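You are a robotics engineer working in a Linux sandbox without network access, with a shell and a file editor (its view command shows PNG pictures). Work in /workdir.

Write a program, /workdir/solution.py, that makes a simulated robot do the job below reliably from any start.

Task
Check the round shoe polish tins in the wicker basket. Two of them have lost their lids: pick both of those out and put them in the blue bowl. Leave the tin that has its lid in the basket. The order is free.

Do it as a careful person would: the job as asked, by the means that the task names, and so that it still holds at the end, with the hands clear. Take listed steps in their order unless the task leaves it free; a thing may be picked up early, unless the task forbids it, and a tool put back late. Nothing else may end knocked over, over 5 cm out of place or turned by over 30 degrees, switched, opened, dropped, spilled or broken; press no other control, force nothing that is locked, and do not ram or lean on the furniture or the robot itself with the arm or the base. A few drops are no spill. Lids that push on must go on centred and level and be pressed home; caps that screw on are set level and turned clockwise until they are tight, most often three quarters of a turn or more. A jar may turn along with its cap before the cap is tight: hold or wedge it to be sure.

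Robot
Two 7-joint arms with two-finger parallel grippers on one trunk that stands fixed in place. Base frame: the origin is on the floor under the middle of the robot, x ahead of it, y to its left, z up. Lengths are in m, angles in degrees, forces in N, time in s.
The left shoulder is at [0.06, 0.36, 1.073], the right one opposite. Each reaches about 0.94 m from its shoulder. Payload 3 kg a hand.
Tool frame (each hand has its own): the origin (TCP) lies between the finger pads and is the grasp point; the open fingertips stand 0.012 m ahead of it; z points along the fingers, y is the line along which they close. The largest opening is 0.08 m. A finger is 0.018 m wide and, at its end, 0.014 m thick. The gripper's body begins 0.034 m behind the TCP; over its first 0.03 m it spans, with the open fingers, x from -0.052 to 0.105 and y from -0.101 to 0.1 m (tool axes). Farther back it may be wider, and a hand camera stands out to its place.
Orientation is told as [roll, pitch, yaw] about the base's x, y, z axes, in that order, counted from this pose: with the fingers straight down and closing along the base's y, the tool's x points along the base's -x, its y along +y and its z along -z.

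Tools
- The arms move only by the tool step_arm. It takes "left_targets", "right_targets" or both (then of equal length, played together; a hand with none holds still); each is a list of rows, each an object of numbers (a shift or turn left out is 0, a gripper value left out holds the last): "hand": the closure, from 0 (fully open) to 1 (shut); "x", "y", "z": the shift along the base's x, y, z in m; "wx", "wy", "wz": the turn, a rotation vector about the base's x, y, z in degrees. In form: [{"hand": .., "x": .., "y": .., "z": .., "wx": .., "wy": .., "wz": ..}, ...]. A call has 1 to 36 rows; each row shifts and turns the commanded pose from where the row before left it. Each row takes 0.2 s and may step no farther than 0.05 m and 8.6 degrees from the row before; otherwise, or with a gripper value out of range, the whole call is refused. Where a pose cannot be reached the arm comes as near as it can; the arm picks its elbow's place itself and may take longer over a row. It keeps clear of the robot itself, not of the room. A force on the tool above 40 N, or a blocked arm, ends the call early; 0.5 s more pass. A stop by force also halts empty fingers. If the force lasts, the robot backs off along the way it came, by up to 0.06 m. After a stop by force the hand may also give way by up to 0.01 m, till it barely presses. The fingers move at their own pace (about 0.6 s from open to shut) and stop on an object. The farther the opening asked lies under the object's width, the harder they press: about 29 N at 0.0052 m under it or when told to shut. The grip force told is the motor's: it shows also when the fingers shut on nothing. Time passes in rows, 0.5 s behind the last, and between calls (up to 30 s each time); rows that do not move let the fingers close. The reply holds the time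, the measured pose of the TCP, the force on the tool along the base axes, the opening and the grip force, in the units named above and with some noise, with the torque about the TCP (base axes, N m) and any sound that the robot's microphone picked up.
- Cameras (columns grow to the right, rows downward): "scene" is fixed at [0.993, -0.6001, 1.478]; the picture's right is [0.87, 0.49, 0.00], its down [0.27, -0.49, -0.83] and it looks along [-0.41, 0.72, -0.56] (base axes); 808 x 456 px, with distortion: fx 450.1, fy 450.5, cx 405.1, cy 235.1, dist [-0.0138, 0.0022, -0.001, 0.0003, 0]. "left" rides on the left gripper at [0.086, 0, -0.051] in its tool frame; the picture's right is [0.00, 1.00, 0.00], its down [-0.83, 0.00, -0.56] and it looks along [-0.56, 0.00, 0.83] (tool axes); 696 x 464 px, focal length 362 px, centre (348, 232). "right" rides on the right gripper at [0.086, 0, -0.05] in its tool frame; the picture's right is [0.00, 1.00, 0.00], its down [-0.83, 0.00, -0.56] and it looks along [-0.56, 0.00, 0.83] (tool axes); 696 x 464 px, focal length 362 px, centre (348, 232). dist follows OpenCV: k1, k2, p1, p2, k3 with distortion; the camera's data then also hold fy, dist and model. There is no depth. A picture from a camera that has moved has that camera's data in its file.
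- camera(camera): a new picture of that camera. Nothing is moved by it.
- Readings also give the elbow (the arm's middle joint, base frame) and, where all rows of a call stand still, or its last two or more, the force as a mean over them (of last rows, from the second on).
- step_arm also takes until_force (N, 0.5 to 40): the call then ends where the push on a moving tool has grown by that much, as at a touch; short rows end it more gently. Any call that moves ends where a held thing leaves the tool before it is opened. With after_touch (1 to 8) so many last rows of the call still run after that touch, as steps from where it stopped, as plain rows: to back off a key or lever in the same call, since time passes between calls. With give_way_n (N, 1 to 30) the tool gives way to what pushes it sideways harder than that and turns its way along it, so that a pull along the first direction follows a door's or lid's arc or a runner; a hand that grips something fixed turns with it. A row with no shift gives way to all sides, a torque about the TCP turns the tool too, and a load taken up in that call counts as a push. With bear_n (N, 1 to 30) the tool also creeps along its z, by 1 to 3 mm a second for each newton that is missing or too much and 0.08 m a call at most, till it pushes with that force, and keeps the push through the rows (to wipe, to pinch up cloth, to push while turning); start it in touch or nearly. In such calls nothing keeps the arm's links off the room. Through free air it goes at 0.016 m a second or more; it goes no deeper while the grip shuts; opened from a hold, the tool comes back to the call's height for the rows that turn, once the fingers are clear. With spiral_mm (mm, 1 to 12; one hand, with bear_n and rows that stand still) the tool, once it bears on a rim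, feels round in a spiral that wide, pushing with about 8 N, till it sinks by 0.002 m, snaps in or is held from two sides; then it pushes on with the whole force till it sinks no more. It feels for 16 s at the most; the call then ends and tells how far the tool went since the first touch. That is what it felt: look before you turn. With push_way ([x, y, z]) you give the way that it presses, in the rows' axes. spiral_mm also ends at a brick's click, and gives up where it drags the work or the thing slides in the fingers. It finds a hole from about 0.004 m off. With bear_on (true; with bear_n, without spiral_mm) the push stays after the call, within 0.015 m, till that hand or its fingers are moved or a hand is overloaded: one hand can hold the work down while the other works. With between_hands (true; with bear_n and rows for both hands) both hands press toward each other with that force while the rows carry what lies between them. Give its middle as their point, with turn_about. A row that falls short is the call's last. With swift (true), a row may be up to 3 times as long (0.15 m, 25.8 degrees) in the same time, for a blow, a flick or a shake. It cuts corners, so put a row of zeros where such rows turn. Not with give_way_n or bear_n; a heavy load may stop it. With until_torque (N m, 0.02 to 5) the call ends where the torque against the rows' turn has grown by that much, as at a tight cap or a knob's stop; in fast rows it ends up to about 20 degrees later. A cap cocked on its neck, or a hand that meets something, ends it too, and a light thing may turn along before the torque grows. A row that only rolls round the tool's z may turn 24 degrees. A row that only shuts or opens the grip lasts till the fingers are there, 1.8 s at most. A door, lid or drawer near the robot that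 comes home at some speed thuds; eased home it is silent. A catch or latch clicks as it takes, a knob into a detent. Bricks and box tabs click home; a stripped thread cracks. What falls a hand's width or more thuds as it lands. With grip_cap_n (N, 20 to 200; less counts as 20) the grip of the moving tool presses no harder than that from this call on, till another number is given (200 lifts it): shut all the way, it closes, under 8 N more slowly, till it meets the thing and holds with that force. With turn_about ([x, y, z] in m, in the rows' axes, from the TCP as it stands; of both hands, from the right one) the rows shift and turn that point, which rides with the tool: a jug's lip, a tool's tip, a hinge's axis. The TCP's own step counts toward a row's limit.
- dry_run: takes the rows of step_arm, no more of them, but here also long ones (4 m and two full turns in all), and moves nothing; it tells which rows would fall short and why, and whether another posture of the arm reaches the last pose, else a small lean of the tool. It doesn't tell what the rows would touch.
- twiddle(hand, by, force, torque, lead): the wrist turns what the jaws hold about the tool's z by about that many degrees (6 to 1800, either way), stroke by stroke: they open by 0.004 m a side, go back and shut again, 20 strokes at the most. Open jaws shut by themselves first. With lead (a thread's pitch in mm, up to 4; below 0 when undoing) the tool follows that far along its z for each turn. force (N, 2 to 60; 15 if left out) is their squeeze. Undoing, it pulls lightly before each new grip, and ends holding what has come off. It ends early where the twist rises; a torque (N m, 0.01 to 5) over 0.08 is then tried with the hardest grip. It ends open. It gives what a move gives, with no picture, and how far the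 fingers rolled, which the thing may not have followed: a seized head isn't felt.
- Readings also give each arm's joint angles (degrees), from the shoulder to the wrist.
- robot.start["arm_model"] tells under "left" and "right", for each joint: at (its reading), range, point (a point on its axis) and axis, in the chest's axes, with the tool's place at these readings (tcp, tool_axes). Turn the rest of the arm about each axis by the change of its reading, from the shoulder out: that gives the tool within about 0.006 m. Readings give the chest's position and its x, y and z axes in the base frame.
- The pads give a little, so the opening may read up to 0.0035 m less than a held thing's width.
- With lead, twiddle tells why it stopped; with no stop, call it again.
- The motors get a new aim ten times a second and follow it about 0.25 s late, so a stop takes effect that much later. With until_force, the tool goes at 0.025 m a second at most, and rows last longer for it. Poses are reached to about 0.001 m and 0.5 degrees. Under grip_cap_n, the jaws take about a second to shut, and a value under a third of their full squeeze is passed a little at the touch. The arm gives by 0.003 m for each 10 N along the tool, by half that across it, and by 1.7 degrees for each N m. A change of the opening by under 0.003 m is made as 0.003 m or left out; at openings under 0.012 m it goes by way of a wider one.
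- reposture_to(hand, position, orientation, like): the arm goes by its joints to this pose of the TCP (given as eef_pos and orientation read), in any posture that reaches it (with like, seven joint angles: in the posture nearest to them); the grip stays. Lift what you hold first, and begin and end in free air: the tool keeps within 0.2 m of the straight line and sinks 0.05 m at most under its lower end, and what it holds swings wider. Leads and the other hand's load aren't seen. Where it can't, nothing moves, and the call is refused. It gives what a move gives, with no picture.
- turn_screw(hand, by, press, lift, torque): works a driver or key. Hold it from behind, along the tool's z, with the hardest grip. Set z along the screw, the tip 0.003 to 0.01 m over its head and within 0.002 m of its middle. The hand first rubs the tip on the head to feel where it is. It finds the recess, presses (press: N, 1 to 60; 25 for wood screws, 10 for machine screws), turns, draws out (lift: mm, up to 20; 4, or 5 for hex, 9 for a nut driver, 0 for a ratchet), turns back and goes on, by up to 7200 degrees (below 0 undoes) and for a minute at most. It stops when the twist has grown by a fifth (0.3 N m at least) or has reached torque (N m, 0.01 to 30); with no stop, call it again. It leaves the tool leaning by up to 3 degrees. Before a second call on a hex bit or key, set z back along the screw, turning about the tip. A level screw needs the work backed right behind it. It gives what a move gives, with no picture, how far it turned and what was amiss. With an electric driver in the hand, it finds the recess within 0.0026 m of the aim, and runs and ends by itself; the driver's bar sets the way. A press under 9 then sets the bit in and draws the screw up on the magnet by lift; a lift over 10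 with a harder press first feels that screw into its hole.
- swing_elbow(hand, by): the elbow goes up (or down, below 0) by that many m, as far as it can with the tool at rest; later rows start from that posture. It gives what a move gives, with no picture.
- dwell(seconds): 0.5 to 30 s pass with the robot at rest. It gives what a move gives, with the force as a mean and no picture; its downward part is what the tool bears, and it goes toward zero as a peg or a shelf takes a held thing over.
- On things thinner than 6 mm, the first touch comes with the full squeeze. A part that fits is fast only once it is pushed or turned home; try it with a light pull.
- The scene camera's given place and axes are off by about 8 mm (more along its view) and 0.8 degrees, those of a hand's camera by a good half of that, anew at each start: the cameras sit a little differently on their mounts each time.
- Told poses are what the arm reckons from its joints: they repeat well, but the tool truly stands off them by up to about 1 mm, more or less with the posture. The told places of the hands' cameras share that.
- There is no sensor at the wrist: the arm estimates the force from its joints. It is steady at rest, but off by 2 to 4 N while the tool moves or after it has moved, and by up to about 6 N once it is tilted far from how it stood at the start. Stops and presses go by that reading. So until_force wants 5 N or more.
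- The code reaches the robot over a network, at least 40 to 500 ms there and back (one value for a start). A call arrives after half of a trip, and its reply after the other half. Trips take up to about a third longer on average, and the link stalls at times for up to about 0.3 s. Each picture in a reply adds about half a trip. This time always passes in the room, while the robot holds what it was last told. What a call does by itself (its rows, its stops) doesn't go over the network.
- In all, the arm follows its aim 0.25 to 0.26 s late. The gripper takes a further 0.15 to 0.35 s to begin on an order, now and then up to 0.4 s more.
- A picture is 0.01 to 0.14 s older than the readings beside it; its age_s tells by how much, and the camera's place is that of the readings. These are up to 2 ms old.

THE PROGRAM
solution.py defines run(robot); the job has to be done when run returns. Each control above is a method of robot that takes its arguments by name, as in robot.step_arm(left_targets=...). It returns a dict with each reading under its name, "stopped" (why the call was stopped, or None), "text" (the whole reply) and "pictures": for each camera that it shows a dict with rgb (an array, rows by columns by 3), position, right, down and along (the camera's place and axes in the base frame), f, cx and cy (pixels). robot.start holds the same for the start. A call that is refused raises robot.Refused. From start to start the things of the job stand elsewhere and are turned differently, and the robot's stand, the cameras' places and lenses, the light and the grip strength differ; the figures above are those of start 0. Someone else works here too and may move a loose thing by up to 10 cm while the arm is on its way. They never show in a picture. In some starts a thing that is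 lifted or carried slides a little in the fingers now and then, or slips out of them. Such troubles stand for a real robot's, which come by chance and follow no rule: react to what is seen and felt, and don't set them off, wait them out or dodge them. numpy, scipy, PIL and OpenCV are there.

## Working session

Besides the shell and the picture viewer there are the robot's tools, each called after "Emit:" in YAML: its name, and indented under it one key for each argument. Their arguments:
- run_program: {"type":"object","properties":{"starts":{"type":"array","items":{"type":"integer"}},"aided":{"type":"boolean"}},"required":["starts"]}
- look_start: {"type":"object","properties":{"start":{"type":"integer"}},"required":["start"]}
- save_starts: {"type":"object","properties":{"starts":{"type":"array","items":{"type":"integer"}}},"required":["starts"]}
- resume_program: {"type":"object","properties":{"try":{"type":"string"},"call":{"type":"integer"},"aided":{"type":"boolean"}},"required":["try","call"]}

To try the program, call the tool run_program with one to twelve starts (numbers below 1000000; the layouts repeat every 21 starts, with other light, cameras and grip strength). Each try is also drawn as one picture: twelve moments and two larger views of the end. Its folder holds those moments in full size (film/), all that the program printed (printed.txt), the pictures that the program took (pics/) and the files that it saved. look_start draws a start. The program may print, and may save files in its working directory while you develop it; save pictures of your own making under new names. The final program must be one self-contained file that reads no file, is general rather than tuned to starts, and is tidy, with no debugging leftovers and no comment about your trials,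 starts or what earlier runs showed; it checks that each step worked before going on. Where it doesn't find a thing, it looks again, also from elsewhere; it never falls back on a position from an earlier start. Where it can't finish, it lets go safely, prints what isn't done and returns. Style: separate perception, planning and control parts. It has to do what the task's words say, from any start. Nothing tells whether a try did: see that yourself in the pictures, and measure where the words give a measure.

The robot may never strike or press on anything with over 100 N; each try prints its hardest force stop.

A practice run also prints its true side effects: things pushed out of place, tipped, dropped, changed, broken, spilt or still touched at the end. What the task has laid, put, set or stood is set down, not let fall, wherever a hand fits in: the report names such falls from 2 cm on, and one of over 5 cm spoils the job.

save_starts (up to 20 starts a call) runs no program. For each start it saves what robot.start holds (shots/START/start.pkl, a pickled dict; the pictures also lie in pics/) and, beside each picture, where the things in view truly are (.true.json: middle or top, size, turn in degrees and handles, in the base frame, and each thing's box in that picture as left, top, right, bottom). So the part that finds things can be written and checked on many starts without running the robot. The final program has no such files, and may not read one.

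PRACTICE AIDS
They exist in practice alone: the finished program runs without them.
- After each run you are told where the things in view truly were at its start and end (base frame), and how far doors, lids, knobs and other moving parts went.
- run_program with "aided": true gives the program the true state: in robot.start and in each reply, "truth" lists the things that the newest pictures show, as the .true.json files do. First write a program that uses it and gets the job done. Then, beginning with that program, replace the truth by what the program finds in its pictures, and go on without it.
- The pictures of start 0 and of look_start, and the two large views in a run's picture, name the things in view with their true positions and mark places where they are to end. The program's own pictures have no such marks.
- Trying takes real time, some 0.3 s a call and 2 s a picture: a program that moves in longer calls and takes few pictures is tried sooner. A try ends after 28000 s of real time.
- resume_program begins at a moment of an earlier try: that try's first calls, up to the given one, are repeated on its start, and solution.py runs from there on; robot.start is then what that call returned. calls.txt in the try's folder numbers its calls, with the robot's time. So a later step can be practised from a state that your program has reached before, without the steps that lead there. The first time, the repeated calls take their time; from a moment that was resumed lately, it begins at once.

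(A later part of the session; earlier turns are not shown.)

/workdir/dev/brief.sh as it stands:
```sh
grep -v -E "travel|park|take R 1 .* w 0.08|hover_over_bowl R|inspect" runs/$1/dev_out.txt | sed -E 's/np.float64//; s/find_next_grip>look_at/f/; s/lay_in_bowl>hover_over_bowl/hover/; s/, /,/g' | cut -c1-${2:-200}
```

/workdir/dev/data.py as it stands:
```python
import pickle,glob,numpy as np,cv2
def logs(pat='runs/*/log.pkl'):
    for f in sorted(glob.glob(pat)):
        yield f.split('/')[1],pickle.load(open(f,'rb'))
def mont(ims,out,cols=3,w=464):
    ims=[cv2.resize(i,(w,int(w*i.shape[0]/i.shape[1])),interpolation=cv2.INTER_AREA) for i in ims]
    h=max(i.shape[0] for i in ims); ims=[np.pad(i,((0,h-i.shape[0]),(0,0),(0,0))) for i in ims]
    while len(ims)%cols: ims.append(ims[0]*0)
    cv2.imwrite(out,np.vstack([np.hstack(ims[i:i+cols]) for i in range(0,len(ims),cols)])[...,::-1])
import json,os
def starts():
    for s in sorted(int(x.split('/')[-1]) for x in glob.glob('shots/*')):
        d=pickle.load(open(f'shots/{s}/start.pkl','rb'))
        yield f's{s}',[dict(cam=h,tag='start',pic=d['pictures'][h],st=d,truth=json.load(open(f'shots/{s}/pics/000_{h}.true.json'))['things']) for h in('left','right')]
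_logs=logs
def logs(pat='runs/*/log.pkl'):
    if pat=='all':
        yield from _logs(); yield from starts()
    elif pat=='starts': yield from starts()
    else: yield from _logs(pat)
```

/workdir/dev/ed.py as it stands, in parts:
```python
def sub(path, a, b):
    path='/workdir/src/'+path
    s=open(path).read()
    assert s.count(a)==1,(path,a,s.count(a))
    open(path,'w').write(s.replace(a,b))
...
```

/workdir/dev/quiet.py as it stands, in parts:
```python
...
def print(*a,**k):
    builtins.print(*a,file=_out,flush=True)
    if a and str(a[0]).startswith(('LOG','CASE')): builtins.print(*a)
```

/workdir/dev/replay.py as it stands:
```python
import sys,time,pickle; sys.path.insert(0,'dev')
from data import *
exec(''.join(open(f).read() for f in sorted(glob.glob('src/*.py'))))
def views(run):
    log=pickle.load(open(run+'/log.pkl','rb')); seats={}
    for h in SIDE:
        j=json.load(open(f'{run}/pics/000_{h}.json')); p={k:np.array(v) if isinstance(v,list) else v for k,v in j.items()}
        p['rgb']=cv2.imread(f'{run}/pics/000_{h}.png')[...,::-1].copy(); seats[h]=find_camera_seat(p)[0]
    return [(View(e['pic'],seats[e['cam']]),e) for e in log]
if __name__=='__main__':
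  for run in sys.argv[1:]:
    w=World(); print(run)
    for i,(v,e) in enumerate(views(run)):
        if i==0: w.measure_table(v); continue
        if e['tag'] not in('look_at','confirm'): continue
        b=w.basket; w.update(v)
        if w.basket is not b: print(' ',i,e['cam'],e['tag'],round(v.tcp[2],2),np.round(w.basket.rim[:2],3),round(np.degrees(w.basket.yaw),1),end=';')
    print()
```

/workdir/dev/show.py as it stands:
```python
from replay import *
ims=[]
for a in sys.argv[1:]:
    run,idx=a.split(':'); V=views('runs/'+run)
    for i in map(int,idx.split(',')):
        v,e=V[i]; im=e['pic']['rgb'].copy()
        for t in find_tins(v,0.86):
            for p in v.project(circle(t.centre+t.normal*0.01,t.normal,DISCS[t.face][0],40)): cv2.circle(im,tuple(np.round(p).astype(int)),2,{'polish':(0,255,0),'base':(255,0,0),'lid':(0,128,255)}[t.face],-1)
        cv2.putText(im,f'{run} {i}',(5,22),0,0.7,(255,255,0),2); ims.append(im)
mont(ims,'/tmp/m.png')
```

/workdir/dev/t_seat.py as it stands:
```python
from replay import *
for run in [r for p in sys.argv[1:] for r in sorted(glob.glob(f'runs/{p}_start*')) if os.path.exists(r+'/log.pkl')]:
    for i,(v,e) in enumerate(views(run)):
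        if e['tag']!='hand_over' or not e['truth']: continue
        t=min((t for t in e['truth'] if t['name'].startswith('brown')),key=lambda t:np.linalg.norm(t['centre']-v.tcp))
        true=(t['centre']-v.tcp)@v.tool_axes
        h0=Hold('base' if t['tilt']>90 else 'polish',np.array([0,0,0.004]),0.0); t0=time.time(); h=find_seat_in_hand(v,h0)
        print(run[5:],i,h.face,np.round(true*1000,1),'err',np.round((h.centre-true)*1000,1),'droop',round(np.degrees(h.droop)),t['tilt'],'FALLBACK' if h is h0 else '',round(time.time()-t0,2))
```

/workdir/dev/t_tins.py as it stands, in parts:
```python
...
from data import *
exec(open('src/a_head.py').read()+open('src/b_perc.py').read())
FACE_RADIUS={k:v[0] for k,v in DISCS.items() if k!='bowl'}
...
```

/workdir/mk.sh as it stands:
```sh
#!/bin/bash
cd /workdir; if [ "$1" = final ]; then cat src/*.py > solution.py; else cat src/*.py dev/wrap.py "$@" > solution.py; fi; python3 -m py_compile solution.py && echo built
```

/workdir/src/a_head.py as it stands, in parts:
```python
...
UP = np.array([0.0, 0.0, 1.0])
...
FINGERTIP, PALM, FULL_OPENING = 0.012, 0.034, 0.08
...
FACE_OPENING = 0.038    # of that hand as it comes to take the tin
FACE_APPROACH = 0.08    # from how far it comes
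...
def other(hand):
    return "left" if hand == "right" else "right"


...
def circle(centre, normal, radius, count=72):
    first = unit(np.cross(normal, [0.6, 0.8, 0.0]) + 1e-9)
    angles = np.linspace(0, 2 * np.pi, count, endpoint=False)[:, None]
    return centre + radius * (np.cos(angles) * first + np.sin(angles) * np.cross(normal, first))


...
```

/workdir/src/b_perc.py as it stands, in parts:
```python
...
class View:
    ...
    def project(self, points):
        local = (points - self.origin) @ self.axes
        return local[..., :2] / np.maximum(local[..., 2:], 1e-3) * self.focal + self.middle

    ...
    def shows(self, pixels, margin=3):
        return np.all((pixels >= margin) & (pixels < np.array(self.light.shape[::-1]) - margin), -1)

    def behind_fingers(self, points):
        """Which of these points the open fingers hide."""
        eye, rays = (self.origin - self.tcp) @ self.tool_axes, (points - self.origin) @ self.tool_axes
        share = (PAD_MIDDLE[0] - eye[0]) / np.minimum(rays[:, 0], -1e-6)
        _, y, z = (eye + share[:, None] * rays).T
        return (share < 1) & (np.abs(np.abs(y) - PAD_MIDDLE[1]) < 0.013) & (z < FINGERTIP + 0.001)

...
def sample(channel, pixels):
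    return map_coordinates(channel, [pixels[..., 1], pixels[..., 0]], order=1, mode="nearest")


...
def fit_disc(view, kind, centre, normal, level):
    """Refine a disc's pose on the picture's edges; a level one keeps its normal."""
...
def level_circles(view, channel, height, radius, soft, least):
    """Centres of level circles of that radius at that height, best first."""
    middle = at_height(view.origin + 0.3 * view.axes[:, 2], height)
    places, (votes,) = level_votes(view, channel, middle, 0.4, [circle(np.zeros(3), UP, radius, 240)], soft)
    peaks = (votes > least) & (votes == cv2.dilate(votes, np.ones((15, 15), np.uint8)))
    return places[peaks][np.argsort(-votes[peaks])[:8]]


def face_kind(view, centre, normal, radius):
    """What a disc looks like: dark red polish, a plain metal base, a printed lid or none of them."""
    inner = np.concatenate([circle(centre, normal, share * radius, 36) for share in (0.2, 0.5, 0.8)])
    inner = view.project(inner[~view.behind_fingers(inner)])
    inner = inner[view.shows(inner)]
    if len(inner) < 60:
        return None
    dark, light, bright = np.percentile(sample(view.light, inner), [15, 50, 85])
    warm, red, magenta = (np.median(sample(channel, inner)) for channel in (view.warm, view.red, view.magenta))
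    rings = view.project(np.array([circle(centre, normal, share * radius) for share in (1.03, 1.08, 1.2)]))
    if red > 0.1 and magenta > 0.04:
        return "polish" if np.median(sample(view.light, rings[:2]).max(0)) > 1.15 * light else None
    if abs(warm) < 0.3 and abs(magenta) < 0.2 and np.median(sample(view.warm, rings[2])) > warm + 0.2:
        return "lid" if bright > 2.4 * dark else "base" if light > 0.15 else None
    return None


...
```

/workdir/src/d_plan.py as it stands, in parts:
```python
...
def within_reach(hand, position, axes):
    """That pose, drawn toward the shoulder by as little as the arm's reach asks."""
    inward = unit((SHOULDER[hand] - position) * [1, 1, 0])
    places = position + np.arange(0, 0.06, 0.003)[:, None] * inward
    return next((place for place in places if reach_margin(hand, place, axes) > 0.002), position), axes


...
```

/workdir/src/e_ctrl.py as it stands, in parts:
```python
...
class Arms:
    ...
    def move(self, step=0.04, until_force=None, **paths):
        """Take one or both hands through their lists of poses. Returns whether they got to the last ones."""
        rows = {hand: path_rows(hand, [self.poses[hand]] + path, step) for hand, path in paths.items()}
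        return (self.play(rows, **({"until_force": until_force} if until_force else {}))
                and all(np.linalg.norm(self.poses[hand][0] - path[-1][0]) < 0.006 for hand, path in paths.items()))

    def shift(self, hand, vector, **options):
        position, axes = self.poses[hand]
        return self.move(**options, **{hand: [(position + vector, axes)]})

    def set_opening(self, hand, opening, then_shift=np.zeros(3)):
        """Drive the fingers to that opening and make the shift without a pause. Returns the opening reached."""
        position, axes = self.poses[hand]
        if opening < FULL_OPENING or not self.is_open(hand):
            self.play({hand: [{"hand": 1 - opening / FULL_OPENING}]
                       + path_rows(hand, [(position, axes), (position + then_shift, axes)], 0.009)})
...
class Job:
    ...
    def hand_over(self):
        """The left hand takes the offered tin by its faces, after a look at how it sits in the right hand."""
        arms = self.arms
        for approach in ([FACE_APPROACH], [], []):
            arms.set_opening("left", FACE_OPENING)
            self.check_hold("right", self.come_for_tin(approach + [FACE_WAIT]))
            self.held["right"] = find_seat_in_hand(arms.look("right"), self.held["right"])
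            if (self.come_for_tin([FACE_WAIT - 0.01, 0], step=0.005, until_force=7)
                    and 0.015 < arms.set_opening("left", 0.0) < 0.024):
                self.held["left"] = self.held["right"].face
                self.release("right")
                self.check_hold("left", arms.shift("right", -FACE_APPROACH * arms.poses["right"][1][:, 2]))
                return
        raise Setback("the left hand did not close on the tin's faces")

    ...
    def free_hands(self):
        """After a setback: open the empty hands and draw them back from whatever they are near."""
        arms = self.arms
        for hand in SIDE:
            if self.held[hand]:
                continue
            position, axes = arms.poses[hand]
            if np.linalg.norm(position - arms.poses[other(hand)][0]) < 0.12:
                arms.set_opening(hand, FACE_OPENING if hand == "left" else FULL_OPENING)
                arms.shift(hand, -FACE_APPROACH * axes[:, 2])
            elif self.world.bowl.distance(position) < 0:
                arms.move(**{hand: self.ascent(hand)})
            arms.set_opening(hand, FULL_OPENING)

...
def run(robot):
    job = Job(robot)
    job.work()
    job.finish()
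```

```bash
cd /workdir; bash dev/brief.sh 019_start18 210; echo; bash dev/brief.sh 019_start0 170 | sed -n '1,200p' | grep -E "PLAN|confirm|drag" 
```

```text
3 survey>look_at LOOK left #0 [0.815,-0.173,0.875]/0 [0.799,0.132,0.915]/0 [0.848,-0.248,0.875]/0
6 survey>look_at LOOK right #1 [0.815,-0.173,0.875]/0 [0.799,0.132,0.915]/0 [0.848,-0.248,0.875]/0
8 f LOOK right #2 [0.815,-0.173,0.875]/0 [0.799,0.132,0.915]/0 [0.848,-0.248,0.875]/0
   PLAN [('polish',[0.848,-0.25,0.873],0,False),('polish',[0.815,-0.175,0.873],0,False)] bowl [0.7983 0.1329 0.9714] [] -> ('right','offer',-40,0,0,(1.6),None)
10 take>confirm LOOK right #3 [0.815,-0.173,0.875]/0 [0.799,0.132,0.915]/0 [0.848,-0.248,0.875]/0
11 t26 take R 11 [0.816,-0.1725,0.9072] [0,0,-40] w 0.08 F [-1,1,0] 
12 take>confirm LOOK right #4 [0.815,-0.173,0.875]/0 [0.799,0.132,0.915]/0 [0.848,-0.248,0.875]/0
13 t29 take R 7 [0.8147,-0.1738,0.8773] [0,0,-40] w 0.08 F [0,1,0] 
14 t30 take R 1 [0.8147,-0.1738,0.8776] [0,0,-40] w 0.071 F [0,1,0] 
15 t37 offer R 29 [0.7844,-0.1664,1.0316] [0,-45,110] w 0.071 F [0,1,2] 
16 t39 hand_over L 1 [0.4796,0.3987,1.2043] [0,0,0] w 0.0382 F [0,-1,2] 
17 t43 hand_over>come_for_tin L 16 [0.7674,-0.121,1.0736] [-45,0,20] w 0.0382 F [-2,0,2] 
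18 hand_over LOOK right #5 [0.783,-0.164,1.03]/45 [0.799,0.132,0.915]/0 [0.848,-0.248,0.875]/0
19 t46 hand_over>come_for_tin L 8 [0.7777,-0.1475,1.05] [-44,0,20] w 0.0382 F [-2,0,2] 
20 t47 hand_over L 1 [0.778,-0.1472,1.0492] [-44,0,20] w 0.0203 F [-1,1,3] 
21 t48 hand_over>release R 1 [0.7844,-0.1665,1.0316] [0,-45,110] w 0.08 F [1,0,3] 
22 t49 hand_over R 2 [0.7982,-0.2066,1.0736] [0,-45,110] w 0.08 F [2,2,0] 
23 t50 hand_over>check_hold L 1 [0.7781,-0.1475,1.0492] [-44,0,20] w 0.0203 F [-1,-2,2] 
24 t51 recover>free_hands R 2 [0.7976,-0.2077,1.0745] [0,-45,110] w 0.08 F [2,1,1] 
25 t56 recover>hover L 20 [0.7864,0.1025,1.0556] [0,0,0] w 0.0199 F [-1,-1,1] 
26 recover>hover LOOK left #6 [0.787,0.102,1.03]/90 [0.799,0.132,0.915]/0 [0.848,-0.248,0.875]/0
27 t58 recover>lay_in_bowl L 6 [0.7993,0.0983,0.9548] [0,0,0] w 0.0199 F [0,-1,0] 
28 t60 recover>lay_in_bowl L 4 [0.7997,0.0986,0.94] [0,0,0] w 0.0199 F [1,-2,1] 
29 t62 recover>lay_in_bowl L 6 [0.7997,0.1422,0.9424] [0,0,0] w 0.0308 F [-1,-2,2] 
30 t63 recover>lay_in_bowl L 2 [0.7991,0.1423,1.0064] [0,0,0] w 0.0308 F [0,0,2] 
31 t64 recover>lay_in_bowl L 1 [0.7997,0.1426,1.0069] [0,0,0] w 0.08 F [2,-1,2] 
36 f LOOK right #8 [0.817,0.143,0.874]/0 [0.801,0.132,0.915]/0 [0.848,-0.248,0.875]/0
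   PLAN [('polish',[0.848,-0.249,0.872],0,False)] bowl [0.8002 0.1327 0.9714] [([0.017,0.01,-0.097],0)] -> ('right','offer',10,0,0,(1.4),None)
38 take>confirm LOOK right #9 [0.817,0.143,0.874]/0 [0.801,0.132,0.915]/0 [0.848,-0.248,0.875]/0
39 t80 take R 11 [0.8483,-0.249,0.9074] [0,0,10] w 0.08 F [-1,2,0] 
40 take>confirm LOOK right #10 [0.817,0.143,0.874]/0 [0.801,0.132,0.915]/0 [0.848,-0.248,0.875]/0
41 t82 take R 7 [0.8473,-0.2485,0.8791] [0,0,10] w 0.08 F [-1,0,1] 
42 t84 take R 1 [0.8473,-0.2487,0.8789] [0,0,10] w 0.0698 F [-1,0,1] 
43 t90 offer R 23 [0.7835,-0.1653,1.0309] [0,-45,110] w 0.0698 F [2,0,2] 
44 t91 hand_over L 1 [0.4806,0.3998,1.203] [0,0,0] w 0.0374 F [-1,1,2] 
45 t95 hand_over>come_for_tin L 16 [0.7675,-0.1191,1.0744] [-45,0,20] w 0.0374 F [-2,-1,2] 
46 hand_over LOOK right #11 [0.817,0.143,0.874]/0 [0.801,0.132,0.915]/0 [0.782,-0.161,1.029]/45
47 t98 hand_over>come_for_tin L 8 [0.776,-0.145,1.0465] [-45,0,20] w 0.0374 F [-1,0,1] 
48 t99 hand_over L 1 [0.7759,-0.1451,1.0467] [-45,0,20] w 0.0199 F [-1,0,1] 
49 t100 hand_over>release R 1 [0.7838,-0.1654,1.0304] [0,-45,110] w 0.08 F [2,0,1] 
50 t101 hand_over R 2 [0.7964,-0.2052,1.0717] [0,-45,110] w 0.08 F [0,1,2] 
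51 t102 hand_over>check_hold L 1 [0.7763,-0.145,1.0465] [-45,0,20] w 0.0199 F [-1,-3,2] 
52 t103 recover>free_hands R 2 [0.7962,-0.2074,1.0733] [0,-45,110] w 0.08 F [1,0,2] 
53 t108 recover>hover L 20 [0.8035,0.1266,1.0555] [-8,0,0] w 0.0199 F [-1,0,1] 
54 recover>hover LOOK left #12 [0.817,0.143,0.874]/0 [0.801,0.132,0.915]/0 [0.805,0.122,1.031]/82
55 t110 recover>lay_in_bowl L 5 [0.8159,0.1226,0.9708] [-8,0,0] w 0.0199 F [-1,-1,1] 
56 t111 recover>lay_in_bowl L 4 [0.8161,0.1239,0.9514] [-8,0,0] w 0.0199 F [0,-1,0] 
57 t113 recover>lay_in_bowl L 6 [0.8164,0.1679,0.9542] [-8,0,0] w 0.0308 F [-2,-1,1] 
58 t114 recover>lay_in_bowl L 2 [0.816,0.1677,1.0061] [-8,0,0] w 0.0308 F [1,-1,0] 
59 t116 recover>lay_in_bowl L 1 [0.816,0.1677,1.0071] [-8,0,0] w 0.08 F [0,-1,0] 
64 f LOOK right #14 [0.817,0.143,0.874]/0 [0.801,0.133,0.915]/0 [0.813,0.117,0.894]/0
   PLAN [] bowl [0.8006 0.1337 0.9714] [([0.013,-0.017,-0.077],0),([0.016,0.009,-0.096],0)] -> None
66 f LOOK right #15 [0.817,0.143,0.874]/0 [0.801,0.133,0.915]/0 [0.813,0.117,0.894]/0
   PLAN [] bowl [0.7971 0.1298 0.9714] [([0.013,-0.017,-0.077],0),([0.016,0.009,-0.096],0)] -> None

   PLAN [('polish',[0.807,-0.094,0.875],0,False),('polish',[0.84,-0.17,0.875],0,False)] bowl [0.776  0.2317 0.9709] [] -> ('right','offer',-45,0,0,(1.3),None)
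10 take>confirm LOOK right #3 [0.806,-0.095,0.875]/0 [0.777,0.233,0.915]/0 [0.839,-0.17,0.875]/0
12 take>confirm LOOK right #4 [0.852,-0.086,0.875]/0 [0.777,0.233,0.915]/0 [0.839,-0.17,0.875]/0
   PLAN [('polish',[0.84,-0.17,0.875],0,False),('polish',[0.853,-0.086,0.875],0,False)] bowl [0.776  0.2317 0.9709] [] -> ('right','offer',25,0,0.006,(1.8),None)
16 take>confirm LOOK right #6 [0.852,-0.086,0.875]/0 [0.777,0.233,0.915]/0 [0.839,-0.17,0.875]/0
18 take>confirm LOOK right #7 [0.852,-0.086,0.875]/0 [0.777,0.233,0.915]/0 [0.839,-0.17,0.875]/0
   PLAN [('polish',[0.853,-0.086,0.875],0,False)] bowl [0.776  0.2315 0.9709] [([0.004,-0.011,-0.098],0)] -> ('right','offer',45,-12,0.006,(15.7),None)
42 take>confirm LOOK right #12 [0.852,-0.086,0.875]/0 [0.777,0.233,0.915]/0 [0.78,0.222,0.874]/0
44 take>confirm LOOK right #13 [0.852,-0.086,0.875]/0 [0.777,0.233,0.915]/0 [0.78,0.222,0.874]/0
   PLAN [('polish',[0.853,-0.086,0.875],0,False)] bowl [0.776  0.2315 0.9709] [([0.004,-0.011,-0.098],0)] -> ('right','offer',45,-12,0.006,(21.5),None)
49 take>confirm LOOK right #15 [0.852,-0.086,0.875]/0 [0.777,0.233,0.915]/0 [0.78,0.222,0.874]/0
51 take>confirm LOOK right #16 [0.852,-0.086,0.875]/0 [0.777,0.233,0.915]/0 [0.78,0.222,0.874]/0
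   PLAN [('polish',[0.853,-0.086,0.875],0,False)] bowl [0.776  0.2315 0.9709] [([0.004,-0.011,-0.098],0)] -> ('right','offer',45,-12,0.006,(27.4),None)
56 take>confirm LOOK right #18 [0.852,-0.086,0.875]/0 [0.777,0.233,0.915]/0 [0.78,0.222,0.874]/0
58 take>confirm LOOK right #19 [0.852,-0.086,0.875]/0 [0.777,0.233,0.915]/0 [0.78,0.222,0.874]/0
   PLAN [('polish',[0.853,-0.086,0.875],0,False)] bowl [0.776  0.2315 0.9709] [([0.004,-0.011,-0.098],0)] -> ('right','offer',45,-12,0.006,(33.7),None)
63 take>confirm LOOK right #21 [0.852,-0.086,0.875]/0 [0.777,0.233,0.915]/0 [0.78,0.222,0.874]/0
65 take>confirm LOOK right #22 [0.852,-0.086,0.875]/0 [0.777,0.233,0.915]/0 [0.78,0.222,0.874]/0
   PLAN [] bowl [0.7756 0.2312 0.9709] [([0.008,-0.022,-0.078],0)] -> None
   PLAN [] bowl [0.7756 0.2312 0.9709] [([0.008,-0.022,-0.078],0)] -> None
```

```bash
cd /workdir && python3 dev/show.py 019_start0:12,13,22
```

```text
(no output)
```

View /tmp/m.png

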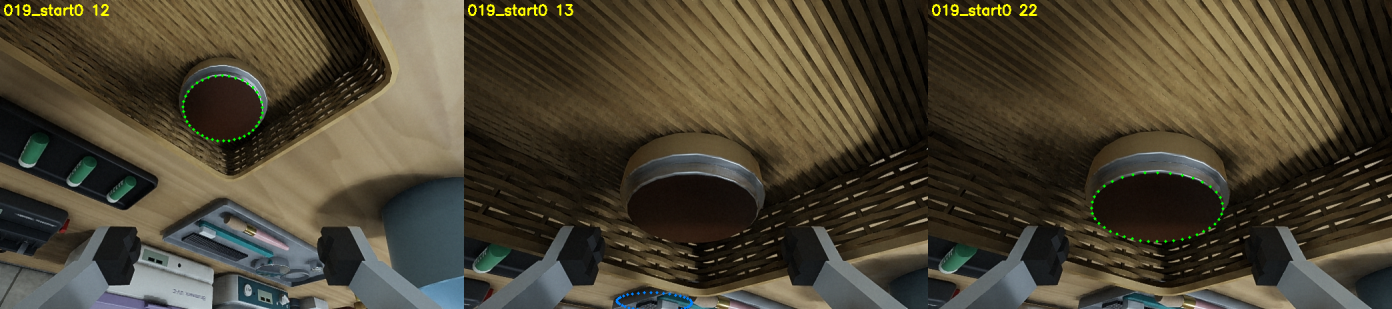

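```bash
cd /workdir && cat > /tmp/g.py <<'E'
import sys; sys.path.insert(0,'dev')
from replay import *
V=views('runs/019_start0')
for i in (12,13,16,19,22):
    v,e=V[i]; c=np.array([0.853,-0.086,0.885])
    print(i,'cands',np.round(level_circles(v,-v.magenta,0.8825,0.0314,0.03,0.2)[:2],3).tolist(),face_kind(v,c,UP,0.0314),end=' ')
    cc,n,s=fit_disc(v,'polish',c,UP,True); print(np.round(cc,4),round(s,2),face_kind(v,cc,UP,0.0314))
    for sh in (0.5,0.85,1.15):
        p=v.project(circle(c,UP,sh*0.0314,36)); print('    ',sh,'red',np.round(np.percentile(sample(v.red,p),[5,50,95]),2),'mag',np.round(np.percentile(sample(v.magenta,p),[5,50,95]),2),'light',np.round(np.percentile(sample(v.light,p),[5,50,95]),2))
E
python3 /tmp/g.py
```

```text
12 cands [[0.856, -0.085, 0.882], [0.974, 0.129, 0.882]] polish [ 0.8532 -0.0859  0.8853] 0.89 polish
     0.5 red [0.33 0.37 0.44] mag [0.08 0.15 0.19] light [0.08 0.11 0.13]
     0.85 red [0.31 0.35 0.44] mag [0.08 0.14 0.19] light [0.06 0.1  0.14]
     1.15 red [-0.1   0.1   0.18] mag [-0.19 -0.07 -0.01] light [0.01 0.16 0.57]
13 cands [[0.858, -0.081, 0.882], [0.962, 0.063, 0.882]] polish [ 0.8529 -0.0861  0.886 ] 0.72 None
     0.5 red [0.25 0.3  0.39] mag [-0.01  0.06  0.11] light [0.05 0.06 0.1 ]
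     0.85 red [0.21 0.3  0.39] mag [-0.02  0.04  0.12] light [0.05 0.07 0.12]
     1.15 red [-0.05  0.14  0.21] mag [-0.21 -0.13 -0.02] light [0.04 0.15 0.35]
16 cands [[0.857, -0.083, 0.882], [0.959, 0.061, 0.882]] polish [ 0.8531 -0.0858  0.8858] 0.71 None
     0.5 red [0.26 0.3  0.39] mag [-0.01  0.05  0.1 ] light [0.05 0.06 0.1 ]
     0.85 red [0.22 0.31 0.38] mag [-0.05  0.06  0.13] light [0.05 0.06 0.12]
     1.15 red [-0.05  0.14  0.2 ] mag [-0.21 -0.12 -0.02] light [0.04 0.15 0.34]
19 cands [[0.856, -0.083, 0.882], [0.982, -0.103, 0.882]] polish [ 0.8532 -0.0859  0.8857] 0.71 None
     0.5 red [0.23 0.3  0.39] mag [-0.01  0.05  0.1 ] light [0.05 0.07 0.11]
     0.85 red [0.2  0.3  0.39] mag [-0.02  0.05  0.13] light [0.05 0.07 0.12]
     1.15 red [-0.05  0.14  0.2 ] mag [-0.22 -0.13 -0.03] light [0.04 0.16 0.33]
22 cands [[0.857, -0.082, 0.882], [0.959, 0.062, 0.882]] polish [ 0.8528 -0.0859  0.8858] 0.72 polish
     0.5 red [0.24 0.29 0.4 ] mag [-0.01  0.05  0.1 ] light [0.05 0.07 0.1 ]
     0.85 red [0.2  0.31 0.39] mag [-0.03  0.05  0.09] light [0.05 0.07 0.13]
     1.15 red [-0.04  0.13  0.21] mag [-0.21 -0.14 -0.01] light [0.04 0.16 0.38]
```

```bash
cd /workdir && cat > dev/t_col.py <<'E'
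from replay import *
from multiprocessing import Pool
def one(run):
    out=[]
    for i,(v,e) in enumerate(views(run)):
        if e['tag'] not in('confirm','look_at') or not e['truth']: continue
        for t in e['truth']:
            if 'shoe polish tin' not in t['name'] or t['name']=='black shoe polish tin': continue
            if t['name'].endswith('lid'): kind='lid'; c=np.array(t['centre'])+0.004*UP; R=0.036
            elif t['tilt']<3: kind='polish'; c=np.array(t['centre'])+0.01*UP; R=0.0314
            elif t['tilt']>177: kind='base'; c=np.array(t['centre'])+0.01*UP; R=0.036
            else: continue
            inner=np.concatenate([circle(c,UP,s*R,36) for s in(0.2,0.5,0.8)]); inner=v.project(inner[~v.behind_fingers(inner)])
            if not v.shows(v.project(circle(c,UP,0.036))).all() or len(inner)<90: continue
            ring=v.project(circle(c,UP,1.2*R))
            m=lambda ch,p: round(float(np.median(sample(ch,p))),3)
            out.append((kind,run[5:],i,m(v.red,inner),m(v.magenta,inner),m(v.magenta,ring),m(v.light,inner),m(v.warm,inner),face_kind(v,c,UP,R),round(c[1],2)))
    return out
if __name__=='__main__':
    runs=[r for p in sys.argv[1:] for r in sorted(glob.glob(f'runs/{p}_start*')) if os.path.exists(r+'/log.pkl')]
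    R=sum(Pool(os.cpu_count()).map(one,runs),[]); pickle.dump(R,open('/tmp/col.pkl','wb'))
    for k in('polish','base','lid'):
        A=np.array([r[3:8] for r in R if r[0]==k]); print(k,len(A)); print(np.round(np.percentile(np.c_[A,A[:,1]-A[:,2]],[0,2,10,50,90,100],axis=0),2))
    for r in R:
        if r[0]=='polish' and r[8]!='polish' and not (r[1]=='016_start21' and r[2]>24): print(r)
E
python3 dev/t_col.py 012 014 016 019
```

```text
polish 565
[[-0.3  -0.18 -0.23  0.05 -0.45 -0.02]
 [-0.16 -0.1  -0.23  0.07 -0.15  0.02]
 [ 0.25  0.08 -0.21  0.1   0.35  0.2 ]
 [ 0.41  0.18 -0.16  0.15  0.64  0.32]
 [ 0.5   0.2  -0.09  0.18  0.82  0.39]
 [ 0.54  0.25  0.02  0.77  0.88  0.42]]
base 18
[[-0.03 -0.06 -0.24  0.23 -0.01  0.12]
 [-0.03 -0.06 -0.24  0.24 -0.01  0.12]
 [-0.03 -0.06 -0.23  0.26 -0.01  0.12]
 [-0.02 -0.05 -0.21  0.4   0.01  0.17]
 [ 0.06 -0.04 -0.18  0.45  0.19  0.18]
 [ 0.07 -0.04 -0.18  0.5   0.2   0.19]]
lid 208
[[-0.06 -0.06 -0.26  0.28 -0.07  0.12]
 [-0.06 -0.06 -0.25  0.3  -0.06  0.13]
 [-0.03 -0.04 -0.24  0.36 -0.04  0.16]
 [ 0.   -0.03 -0.22  0.45  0.03  0.2 ]
 [ 0.05 -0.01 -0.19  0.57  0.13  0.21]
 [ 0.08  0.   -0.14  0.64  0.19  0.22]]
('polish', '012_start0', 18, -0.297, -0.148, -0.136, 0.39, -0.446, None, np.float64(0.23))
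('polish', '012_start14', 12, -0.162, -0.12, -0.123, 0.277, -0.207, None, np.float64(0.23))
('polish', '012_start14', 18, -0.192, -0.105, -0.099, 0.374, -0.277, None, np.float64(0.23))
('polish', '012_start15', 20, -0.157, -0.097, -0.082, 0.356, -0.214, None, np.float64(0.26))
('polish', '012_start18', 15, -0.235, -0.133, -0.137, 0.368, -0.337, None, np.float64(0.15))
('polish', '012_start9', 13, 0.037, 0.04, -0.094, 0.161, 0.019, None, np.float64(0.38))
('polish', '012_start9', 15, 0.046, 0.041, -0.088, 0.152, 0.059, None, np.float64(0.38))
('polish', '014_start19', 12, -0.236, -0.176, -0.175, 0.284, -0.291, None, np.float64(0.14))
('polish', '014_start19', 18, -0.186, -0.09, -0.14, 0.18, -0.281, None, np.float64(0.14))
('polish', '016_start1', 21, -0.164, -0.171, -0.165, 0.228, -0.155, None, np.float64(0.13))
('polish', '016_start1', 24, -0.164, -0.175, -0.161, 0.241, -0.153, None, np.float64(0.13))
('polish', '016_start21', 22, 0.076, 0.024, -0.096, 0.696, 0.127, 'base', np.float64(-0.1))
('polish', '016_start21', 24, 0.078, 0.028, -0.097, 0.706, 0.128, 'base', np.float64(-0.1))
('polish', '016_start42', 15, -0.215, -0.153, -0.151, 0.364, -0.276, None, np.float64(0.25))
('polish', '016_start42', 15, -0.214, -0.151, -0.153, 0.364, -0.276, None, np.float64(0.23))
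('polish', '019_start0', 27, -0.292, -0.147, -0.144, 0.39, -0.438, None, np.float64(0.21))
('polish', '019_start0', 27, -0.298, -0.145, -0.141, 0.399, -0.446, None, np.float64(0.22))
('polish', '019_start18', 15, 0.075, 0.137, -0.146, 0.182, 0.012, None, np.float64(0.12))
```

```bash
cd /workdir && cat > /tmp/e.py <<'E'
import sys; sys.path.insert(0,'dev')
from ed import *
sub('b_perc.py','''    if red > 0.1 and magenta > 0.04:
''','''    if red > 0.1 and magenta > 0.04 or red > 0.2 and magenta > np.median(sample(view.magenta, rings[2])) + 0.12:
''')
sub('e_ctrl.py','''    def shift(self, hand, vector, **options):
        position, axes = self.poses[hand]
        return self.move(**options, **{hand: [(position + vector, axes)]})
''','''    def shift(self, hand, vector, **options):
        position, axes = self.poses[hand]
        return self.move(**options, **{hand: [(position + vector, axes)]})

    def draw_back(self, hand):
        """Move a hand away from the other one, against the way its fingers point."""
        position, axes = self.poses[hand]
        return self.move(**{hand: [within_reach(hand, position - FACE_APPROACH * axes[:, 2], axes)]})
''')
sub('e_ctrl.py','''arms.shift("right", -FACE_APPROACH * arms.poses["right"][1][:, 2]))''','''arms.draw_back("right"))''')
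sub('e_ctrl.py','''            position, axes = arms.poses[hand]
            if np.linalg.norm(position - arms.poses[other(hand)][0]) < 0.12:
                arms.set_opening(hand, FACE_OPENING if hand == "left" else FULL_OPENING)
                arms.shift(hand, -FACE_APPROACH * axes[:, 2])
''','''            position = arms.poses[hand][0]
            if np.linalg.norm(position - arms.poses[other(hand)][0]) < 0.12:
                arms.set_opening(hand, FACE_OPENING if hand == "left" else FULL_OPENING)
                arms.draw_back(hand)
''')
E
python3 /tmp/e.py && python3 dev/t_conf.py 012 014 019 2>&1 | tail -30; python3 dev/t_seat.py 019; python3 dev/t_tins.py all 2>&1 | tail -8
```

```text
('runs/012_start0', 7, 'confirm', np.float64(0.91), 0, None, 0, 0)
('runs/012_start14', 13, 'confirm', np.float64(0.91), 0, 'polish', 0.5416666666666666, np.float64(0.003465250873383107))
('runs/012_start15', 7, 'confirm', np.float64(0.91), 0, None, 0, 0)
('runs/014_start17', 4, 'confirm', np.float64(0.91), 0, 'polish', 0.5833333333333334, np.float64(0.0011099636256201805))
('runs/014_start17', 7, 'confirm', np.float64(0.91), 0, None, 0, 0)
('runs/019_start0', 7, 'confirm', np.float64(0.91), 0, None, 0, 0)
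290 [0.         0.73611111 0.97222222] [0.00106743 0.00212852 0.00346525]
019_start0 8 polish [-5.3  0.4  4.5] err [-1.6 -0.4 -1. ] droop -1 45  0.02
019_start0 23 polish [-4.2  0.5  8.1] err [ 0.9 -0.5  0.7] droop 4 43  0.02
019_start1 5 polish [-0.1  0.5  5.2] err [ 0.1 -0.5 -1.5] droop 0 45  0.02
019_start1 11 polish [-0.3  0.6  9.9] err [-0.2 -0.6 -1.9] droop 0 45  0.02
019_start18 5 polish [-0.2  0.2  3.6] err [-0.8 -0.2 -0.7] droop -1 45  0.02
019_start18 11 polish [-1.7 -0.2  5.1] err [ 0.3  0.2 -0.8] droop -1 45  0.02
019_start7 8 polish [1.  1.1 4.9] err [-1.5 -1.1 -1.7] droop 0 45  0.02
019_start7 14 polish [1.8 0.8 6.1] err [-1.9 -0.8 -2.3] droop -1 45  0.02
Traceback (most recent call last):
  File "/workdir/dev/t_tins.py", line 20, in <module>
    for n,i,e,v,seat in items(sys.argv[1]):
                        ~~~~~^^^^^^^^^^^^^
  File "/workdir/dev/t_tins.py", line 15, in items
    if h!='scene' and h not in seats and e['st'][h+'_grip_width']>0.079: seats[h]=find_camera_seat(e['pic'])
                                         ~~~~~~~^^^^^^^^^^^^^^^^^
KeyError: 'left_grip_width'
```

```bash
cd /workdir && sed -i "s/e\['st'\]\[h+'_grip_width'\]>0.079/e['st'].get(h+'_grip_width',0.08)>0.079/" dev/t_tins.py && sed -n 8,19p dev/t_tins.py | cut -c1-200; timeout 550 python3 dev/t_tins.py all 2>&1 | tail -12 | cut -c1-200; ./mk.sh
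```

```text
        for p in v.project(circle(t.centre+t.normal*0.01,t.normal,FACE_RADIUS[t.face],40)): cv2.circle(im,tuple(np.round(p).astype(int)),2,{'polish':(0,255,0),'base':(255,0,0),'lid':(0,128,255)}[t.fac
    cv2.putText(im,txt,(5,22),0,0.7,(255,255,0),2); return im
def items(pat):
  for n,L in logs(pat):
    seats={}
    for e in L:
        h=e['cam']
        if h!='scene' and h not in seats and e['st'].get(h+'_grip_width',0.08)>0.079: seats[h]=find_camera_seat(e['pic'])
    for i,e in enumerate(L):
        if e['cam'] in seats: yield n,i,e,View(e['pic'],seats[e['cam']][0]),seats[e['cam']]
if __name__=='__main__':
  rows=[];miss=[];false=[];t0=time.time();cnt=0
polish 0.3 179 tool err med [ 0.11 -0.63 -0.2 ] sd [2.55 1.93 4.27] max [ 8.1 10.5 20.1] score [0.68 0.97]
base 0 7 tool err med [ 0.07 -0.37 -0.18] sd [0.29 1.09 0.22] max [0.7 2.7 0.6] score [0.71 0.93]
base 0.14 7 tool err med [ 0.54 -0.13 -0.49] sd [0.26 0.72 0.24] max [0.9 1.9 0.9] score [0.84 0.93]
base 0.22 12 tool err med [0.06 0.01 0.03] sd [1.15 0.7  1.78] max [3.6 1.5 3.7] score [0.72 0.97]
base 0.3 10 tool err med [ 1.18  0.7  -1.23] sd [1.45 1.16 3.48] max [3.7 2.6 7.5] score [0.63 0.95]
lid 0 31 tool err med [-0.16 -1.2  -1.95] sd [1.01 0.68 2.68] max [3.1 3.1 5.6] score [0.4 0.5]
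lid 0.14 58 tool err med [ 0.11 -0.58 -1.13] sd [1.14 1.83 2.28] max [2.1 4.2 8.9] score [0.38 0.48]
lid 0.22 265 tool err med [-1.14 -1.64  0.32] sd [2.13 1.7  2.4 ] max [11.9 10.  12.6] score [0.46 0.64]
lid 0.3 63 tool err med [-0.72 -1.02 -1.26] sd [2.41 1.51 2.55] max [8.3 4.3 8.8] score [0.52 0.65]
wrong face [('005_start51', 3, 'polish', 'base'), ('005_start51', 4, 'polish', 'base'), ('006_start9', 2, 'polish', 'lid'), ('009_start7', 14, 'polish', 'lid'), ('011_start9', 39, 'lid', 'base'), ('01
flat as tilted []
tilted [(42, 41, 63, 4), (42, 41, 93, 3), (42, 23, 42, 5), (36, 36, 64, 3), (36, 35, 81, 3), (36, 25, 36, 5), (36, 35, 87, 2), (44, 43, 69, 1), (44, 22, 43, 5), (44, 44, 59, 2), (44, 43, 92, 1), (45, 
built
```

```bash
cd /workdir && timeout 570 python3 dev/t_tins.py all 2>&1 | grep -E "^(wrong|false|miss)" | cut -c1-1500
```

```text
wrong face [('005_start51', 3, 'polish', 'base'), ('005_start51', 4, 'polish', 'base'), ('006_start9', 2, 'polish', 'lid'), ('009_start7', 14, 'polish', 'lid'), ('011_start9', 39, 'lid', 'base'), ('016_start21', 22, 'polish', 'base'), ('016_start21', 24, 'polish', 'base'), ('016_start21', 26, 'polish', 'base'), ('016_start21', 28, 'polish', 'base'), ('016_start21', 30, 'polish', 'base'), ('016_start21', 32, 'polish', 'base'), ('016_start21', 34, 'polish', 'base'), ('016_start21', 36, 'polish', 'base'), ('016_start21', 38, 'polish', 'base'), ('016_start21', 40, 'polish', 'base'), ('016_start21', 42, 'polish', 'base'), ('016_start21', 44, 'polish', 'base'), ('016_start21', 46, 'polish', 'base'), ('016_start21', 48, 'polish', 'base'), ('016_start21', 50, 'polish', 'base'), ('016_start21', 52, 'polish', 'base'), ('016_start21', 54, 'polish', 'base'), ('016_start21', 56, 'polish', 'base'), ('016_start21', 58, 'polish', 'base'), ('016_start21',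 60, 'polish', 'base'), ('016_start21', 62, 'polish', 'base'), ('016_start21', 64, 'polish', 'base'), ('016_start21', 66, 'polish', 'base'), ('016_start21', 68, 'polish', 'base'), ('016_start21', 70, 'polish', 'base'), ('016_start21', 72, 'polish', 'base'), ('016_start21', 74, 'polish', 'base'), ('016_start21', 76, 'polish', 'base'), ('016_start21', 78, 'polish', 'base'), ('016_start21', 80, 'polish', 'base'), ('016_start21', 82, 'polish', 'base'), ('016_start21', 84, 'polish', 'base'), ('016_start21', 86, 'polish', 'base'), ('016_start21', 8
```

Emit:
run_program:
  starts: [1,10,16,21,30,42,93,135]
  aided: true

```text
start 1: the program ran to its end; ended at 117 s after 63 calls; force stops 0; side effects: none; picture: runs/020_start1/film.png
truly, at the start (base frame, m): brown shoe polish tin middle [0.732, -0.145, 0.875], turned -90.0 degrees; drip bowl middle [0.71, 0.133, 0.915], turned 79.0 degrees; brown shoe polish tin middle [0.765, -0.22, 0.875], turned -90.0 degrees; black shoe polish tin lid middle [0.709, -0.278, 0.883], turned -90.0 degrees; black shoe polish tin middle [0.709, -0.278, 0.875], turned -90.0 degrees; welcome basket middle [0.747, -0.2, 0.882], turned -90.0 degrees
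truly, at the end (base frame, m): brown shoe polish tin middle [0.709, 0.115, 0.874], turned 33.0 degrees; drip bowl middle [0.71, 0.133, 0.915], turned 79.0 degrees; brown shoe polish tin middle [0.71, 0.109, 0.894], turned -11.0 degrees; black shoe polish tin lid middle [0.709, -0.278, 0.883], turned -90.0 degrees; black shoe polish tin middle [0.709, -0.278, 0.875], turned -90.0 degrees
truly, parts that move: battery tester spring contact slides from 0 (shut) to 2 (open) mm: -0 at the start, -0 to -0 on the way, -0 at the end; battery charger switch turns from -7 (shut) to 7 (open) degrees: -7 at the start, -7 to -7 on the way, -7 at the end; UV steriliser start button slides from 0 (shut) to 2 (open) mm: -0 at the start, -0 to -0 on the way, -0 at the end
Done: both lidless tins are in the bowl.

start 10: the program ran to its end; ended at 120 s after 63 calls; force stops 0; side effects: none; picture: runs/020_start10/film.png
truly, at the start (base frame, m): brown shoe polish tin middle [0.715, -0.109, 0.875], turned -90.0 degrees; drip bowl middle [0.685, 0.148, 0.915], turned -80.0 degrees; brown shoe polish tin middle [0.748, -0.184, 0.875], turned -90.0 degrees; black shoe polish tin lid middle [0.692, -0.242, 0.883], turned -90.0 degrees
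truly, at the end (base frame, m): brown shoe polish tin middle [0.688, 0.146, 0.874], turned 34.0 degrees; drip bowl middle [0.685, 0.147, 0.915], turned -80.0 degrees; brown shoe polish tin middle [0.691, 0.136, 0.894], turned -13.0 degrees; black shoe polish tin lid middle [0.692, -0.242, 0.883], turned -90.0 degrees; black shoe polish tin middle [0.692, -0.242, 0.875], turned -90.0 degrees
truly, parts that move: UV steriliser start button slides from 0 (shut) to 2 (open) mm: -0 at the start, -0 to -0 on the way, -0 at the end; battery charger switch turns from -7 (shut) to 7 (open) degrees: -7 at the start, -7 to -7 on the way, -7 at the end; battery charger spring contact slides from 0 (shut) to 2 (open) mm: -0 at the start, -0 to -0 on the way, -0 at the end; ultrasonic cleaner start button slides from 0 (shut) to 2 (open) mm: -0 at the start, -0 to -0 on the way, -0 at the end
Done: both lidless tins are in the bowl.

start 16: the program ran to its end; ended at 178 s after 81 calls; force stops 0; side effects: none; picture: runs/020_start16/film.png
truly, at the start (base frame, m): brown shoe polish tin middle [0.767, -0.095, 0.875], turned -90.0 degrees; drip bowl middle [0.687, 0.306, 0.915], turned -25.0 degrees; brown shoe polish tin middle [0.8, -0.17, 0.875], turned -90.0 degrees; black shoe polish tin lid middle [0.744, -0.228, 0.883], turned -90.0 degrees; black shoe polish tin middle [0.744, -0.228, 0.875], turned -90.0 degrees
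truly, at the end (base frame, m): drip bowl middle [0.687, 0.306, 0.915], turned -25.0 degrees; brown shoe polish tin middle [0.669, 0.303, 0.894], turned -36.0 degrees; black shoe polish tin lid middle [0.744, -0.228, 0.883], turned -90.0 degrees
truly, parts that move: UV steriliser start button slides from 0 (shut) to 2 (open) mm: -0 at the start, -0 to -0 on the way, -0 at the end; battery charger switch turns from -7 (shut) to 7 (open) degrees: -7 at the start, -7 to -7 on the way, -7 at the end; battery tester spring contact slides from 0 (shut) to 2 (open) mm: -0 at the start, -0 to -0 on the way, -0 at the end; battery charger spring contact slides from 0 (shut) to 2 (open) mm: -0 at the start, -0 to -0 on the way, -0 at the end; ultrasonic cleaner start button slides from 0 (shut) to 2 (open) mm: -0 at the start, -0 to -0 on the way, -0 at the end; ultrasonic cleaner timer turns from 0 (shut) to 120 (open) degrees: 0 at the start, 0 to 0 on the way, 0 at the end
Trying again: the tin slipped out of the right hand.
Trying again: the tin is not where it was.
Done: both lidless tins are in the bowl.

start 21: the program ran to its end; ended at 147 s after 69 calls; force stops 0; side effects: none; picture: runs/020_start21/film.png
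truly, at the start (base frame, m): brown shoe polish tin middle [0.806, -0.095, 0.875], turned -90.0 degrees; drip bowl middle [0.777, 0.233, 0.915], turned 155.0 degrees; brown shoe polish tin middle [0.839, -0.17, 0.875], turned -90.0 degrees
truly, at the end (base frame, m): brown shoe polish tin middle [0.788, 0.236, 0.894], turned -58.0 degrees; drip bowl middle [0.778, 0.235, 0.915], turned 156.0 degrees; brown shoe polish tin middle [0.791, 0.249, 0.874], turned -48.0 degrees
truly, parts that move: ultrasonic cleaner start button slides from 0 (shut) to 2 (open) mm: -0 at the start, -0 to -0 on the way, -0 at the end; ultrasonic cleaner timer turns from 0 (shut) to 120 (open) degrees: 0 at the start, 0 to 0 on the way, 0 at the end; battery tester spring contact slides from 0 (shut) to 2 (open) mm: -0 at the start, -0 to -0 on the way, -0 at the end; UV steriliser start button slides from 0 (shut) to 2 (open) mm: -0 at the start, -0 to -0 on the way, -0 at the end; battery charger switch turns from -7 (shut) to 7 (open) degrees: -7 at the start, -7 to -7 on the way, -7 at the end; battery charger spring contact slides from 0 (shut) to 2 (open) mm: -0 at the start, -0 to -0 on the way, -0 at the end; ultrasonic cleaner lid turns from 0 (shut) to 100 (open) degrees: -0 at the start, -0 to -0 on the way, -0 at the end
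Trying again: the tin is not where it was.
Done: both lidless tins are in the bowl.

start 30: the program ran to its end; ended at 367 s after 187 calls; force stops 0; side effects: none; picture: runs/020_start30/film.png
truly, at the start (base frame, m): brown shoe polish tin middle [0.715, -0.105, 0.875], turned -90.0 degrees; drip bowl middle [0.685, 0.358, 0.915], turned -54.0 degrees; brown shoe polish tin middle [0.748, -0.18, 0.875], turned -90.0 degrees; black shoe polish tin lid middle [0.692, -0.238, 0.883], turned -90.0 degrees; black shoe polish tin middle [0.692, -0.238, 0.875], turned -90.0 degrees; welcome basket middle [0.73, -0.16, 0.882], turned -90.0 degrees
truly, at the end (base frame, m): brown shoe polish tin middle [0.677, 0.342, 0.894], turned -34.0 degrees; drip bowl middle [0.685, 0.358, 0.915], turned -54.0 degrees; brown shoe polish tin middle [0.676, 0.355, 0.874], turned -11.0 degrees; black shoe polish tin lid middle [0.702, -0.221, 0.883], turned -94.0 degrees; black shoe polish tin middle [0.702, -0.221, 0.875], turned -94.0 degrees
truly, parts that move: UV steriliser start button slides from 0 (shut) to 2 (open) mm: -0 at the start, -0 to -0 on the way, -0 at the end; battery charger switch turns from -7 (shut) to 7 (open) degrees: -7 at the start, -7 to -7 on the way, -7 at the end; ultrasonic cleaner timer turns from 0 (shut) to 120 (open) degrees: 0 at the start, 0 to 0 on the way, 0 at the end; ultrasonic cleaner start button slides from 0 (shut) to 2 (open) mm: -0 at the start, -0 to -0 on the way, -0 at the end
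Trying again: the tin is not where it was.
Trying again: the hand did not get near the tin.
Trying again: the hand did not get near the tin.
Trying again: the hand did not get near the tin.
Trying again: the hand did not get near the tin.
Trying again: the fingers did not close on the tin's diameter.
Trying again: the fingers met something on their way down.
Trying again: the fingers met something on their way down.
Trying again: the fingers met something on their way down.
Trying again: the fingers met something on their way down.
Trying again: the fingers met something on their way down.
Trying again: the fingers met something on their way down.
Trying again: the fingers met something on their way down.
Trying again: the fingers met something on their way down.
Trying again: the fingers met something on their way down.
Trying again: the fingers met something on their way down.
Trying again: the fingers met something on their way down.
Done: both lidless tins are in the bowl.

start 42: the program ran to its end; ended at 158 s after 74 calls; force stops 0; side effects: none; picture: runs/020_start42/film.png
truly, at the start (base frame, m): brown shoe polish tin middle [0.806, -0.095, 0.875], turned -90.0 degrees; drip bowl middle [0.777, 0.233, 0.915], turned 155.0 degrees; brown shoe polish tin middle [0.839, -0.17, 0.875], turned -90.0 degrees
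truly, at the end (base frame, m): brown shoe polish tin middle [0.791, 0.22, 0.874], turned 11.0 degrees; drip bowl middle [0.777, 0.232, 0.915], turned 155.0 degrees; brown shoe polish tin middle [0.789, 0.21, 0.894], turned -11.0 degrees
truly, parts that move: ultrasonic cleaner start button slides from 0 (shut) to 2 (open) mm: -0 at the start, -0 to -0 on the way, -0 at the end; ultrasonic cleaner timer turns from 0 (shut) to 120 (open) degrees: 0 at the start, 0 to 0 on the way, 0 at the end; UV steriliser start button slides from 0 (shut) to 2 (open) mm: -0 at the start, -0 to -0 on the way, -0 at the end; battery tester spring contact slides from 0 (shut) to 2 (open) mm: -0 at the start, -0 to -0 on the way, -0 at the end; battery charger switch turns from -7 (shut) to 7 (open) degrees: -7 at the start, -7 to -7 on the way, -7 at the end; battery charger spring contact slides from 0 (shut) to 2 (open) mm: -0 at the start, -0 to -0 on the way, -0 at the end
Trying again: the tin slipped out of the right hand.
Done: both lidless tins are in the bowl.

start 93: the program ran to its end; ended at 121 s after 64 calls; force stops 0; side effects: none; picture: runs/020_start93/film.png
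truly, at the start (base frame, m): brown shoe polish tin middle [0.715, -0.105, 0.875], turned -90.0 degrees; drip bowl middle [0.685, 0.358, 0.915], turned -54.0 degrees; brown shoe polish tin middle [0.748, -0.18, 0.875], turned -90.0 degrees; black shoe polish tin lid middle [0.692, -0.238, 0.883], turned -90.0 degrees; black shoe polish tin middle [0.692, -0.238, 0.875], turned -90.0 degrees; welcome basket middle [0.73, -0.16, 0.882], turned -90.0 degrees
truly, at the end (base frame, m): drip bowl middle [0.686, 0.359, 0.915], turned -54.0 degrees; brown shoe polish tin middle [0.696, 0.379, 0.894], turned -15.0 degrees; black shoe polish tin lid middle [0.692, -0.238, 0.883], turned -90.0 degrees; black shoe polish tin middle [0.692, -0.238, 0.875], turned -90.0 degrees
truly, parts that move: UV steriliser start button slides from 0 (shut) to 2 (open) mm: -0 at the start, -0 to -0 on the way, -0 at the end; ultrasonic cleaner timer turns from 0 (shut) to 120 (open) degrees: 0 at the start, 0 to 0 on the way, 0 at the end; ultrasonic cleaner start button slides from 0 (shut) to 2 (open) mm: -0 at the start, -0 to -0 on the way, -0 at the end; battery charger switch turns from -7 (shut) to 7 (open) degrees: -7 at the start, -7 to -7 on the way, -7 at the end
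Done: both lidless tins are in the bowl.

start 135: the program ran to its end; ended at 134 s after 70 calls; force stops 0; side effects: none; picture: runs/020_start135/film.png
truly, at the start (base frame, m): brown shoe polish tin middle [0.715, -0.105, 0.875], turned -90.0 degrees; drip bowl middle [0.685, 0.358, 0.915], turned -54.0 degrees; brown shoe polish tin middle [0.748, -0.18, 0.875], turned -90.0 degrees; black shoe polish tin lid middle [0.692, -0.238, 0.883], turned -90.0 degrees
truly, at the end (base frame, m): brown shoe polish tin middle [0.677, 0.346, 0.894], turned -54.0 degrees; drip bowl middle [0.685, 0.358, 0.915], turned -53.0 degrees; brown shoe polish tin middle [0.682, 0.346, 0.874], turned -33.0 degrees; medicine cabinet left code dial middle [0.475, -0.791, 1.24], turned to 0.0 degrees (shut 0.0, open 120.0); black shoe polish tin lid middle [0.692, -0.238, 0.883], turned -90.0 degrees; black shoe polish tin middle [0.692, -0.238, 0.875], turned -90.0 degrees
truly, parts that move: medicine cabinet left code dial turns from 0 (shut) to 120 (open) degrees: 0 at the start, 0 to 0 on the way, 0 at the end; medicine cabinet door turns from 0 (shut) to 95 (open) degrees: 0 at the start, 0 to 0 on the way, 0 at the end; UV steriliser start button slides from 0 (shut) to 2 (open) mm: -0 at the start, -0 to -0 on the way, -0 at the end; battery charger switch turns from -7 (shut) to 7 (open) degrees: -7 at the start, -7 to -7 on the way, -7 at the end; ultrasonic cleaner timer turns from 0 (shut) to 120 (open) degrees: 0 at the start, 0 to 0 on the way, 0 at the end
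Trying again: the tin is not where it was.
Done: both lidless tins are in the bowl.
```

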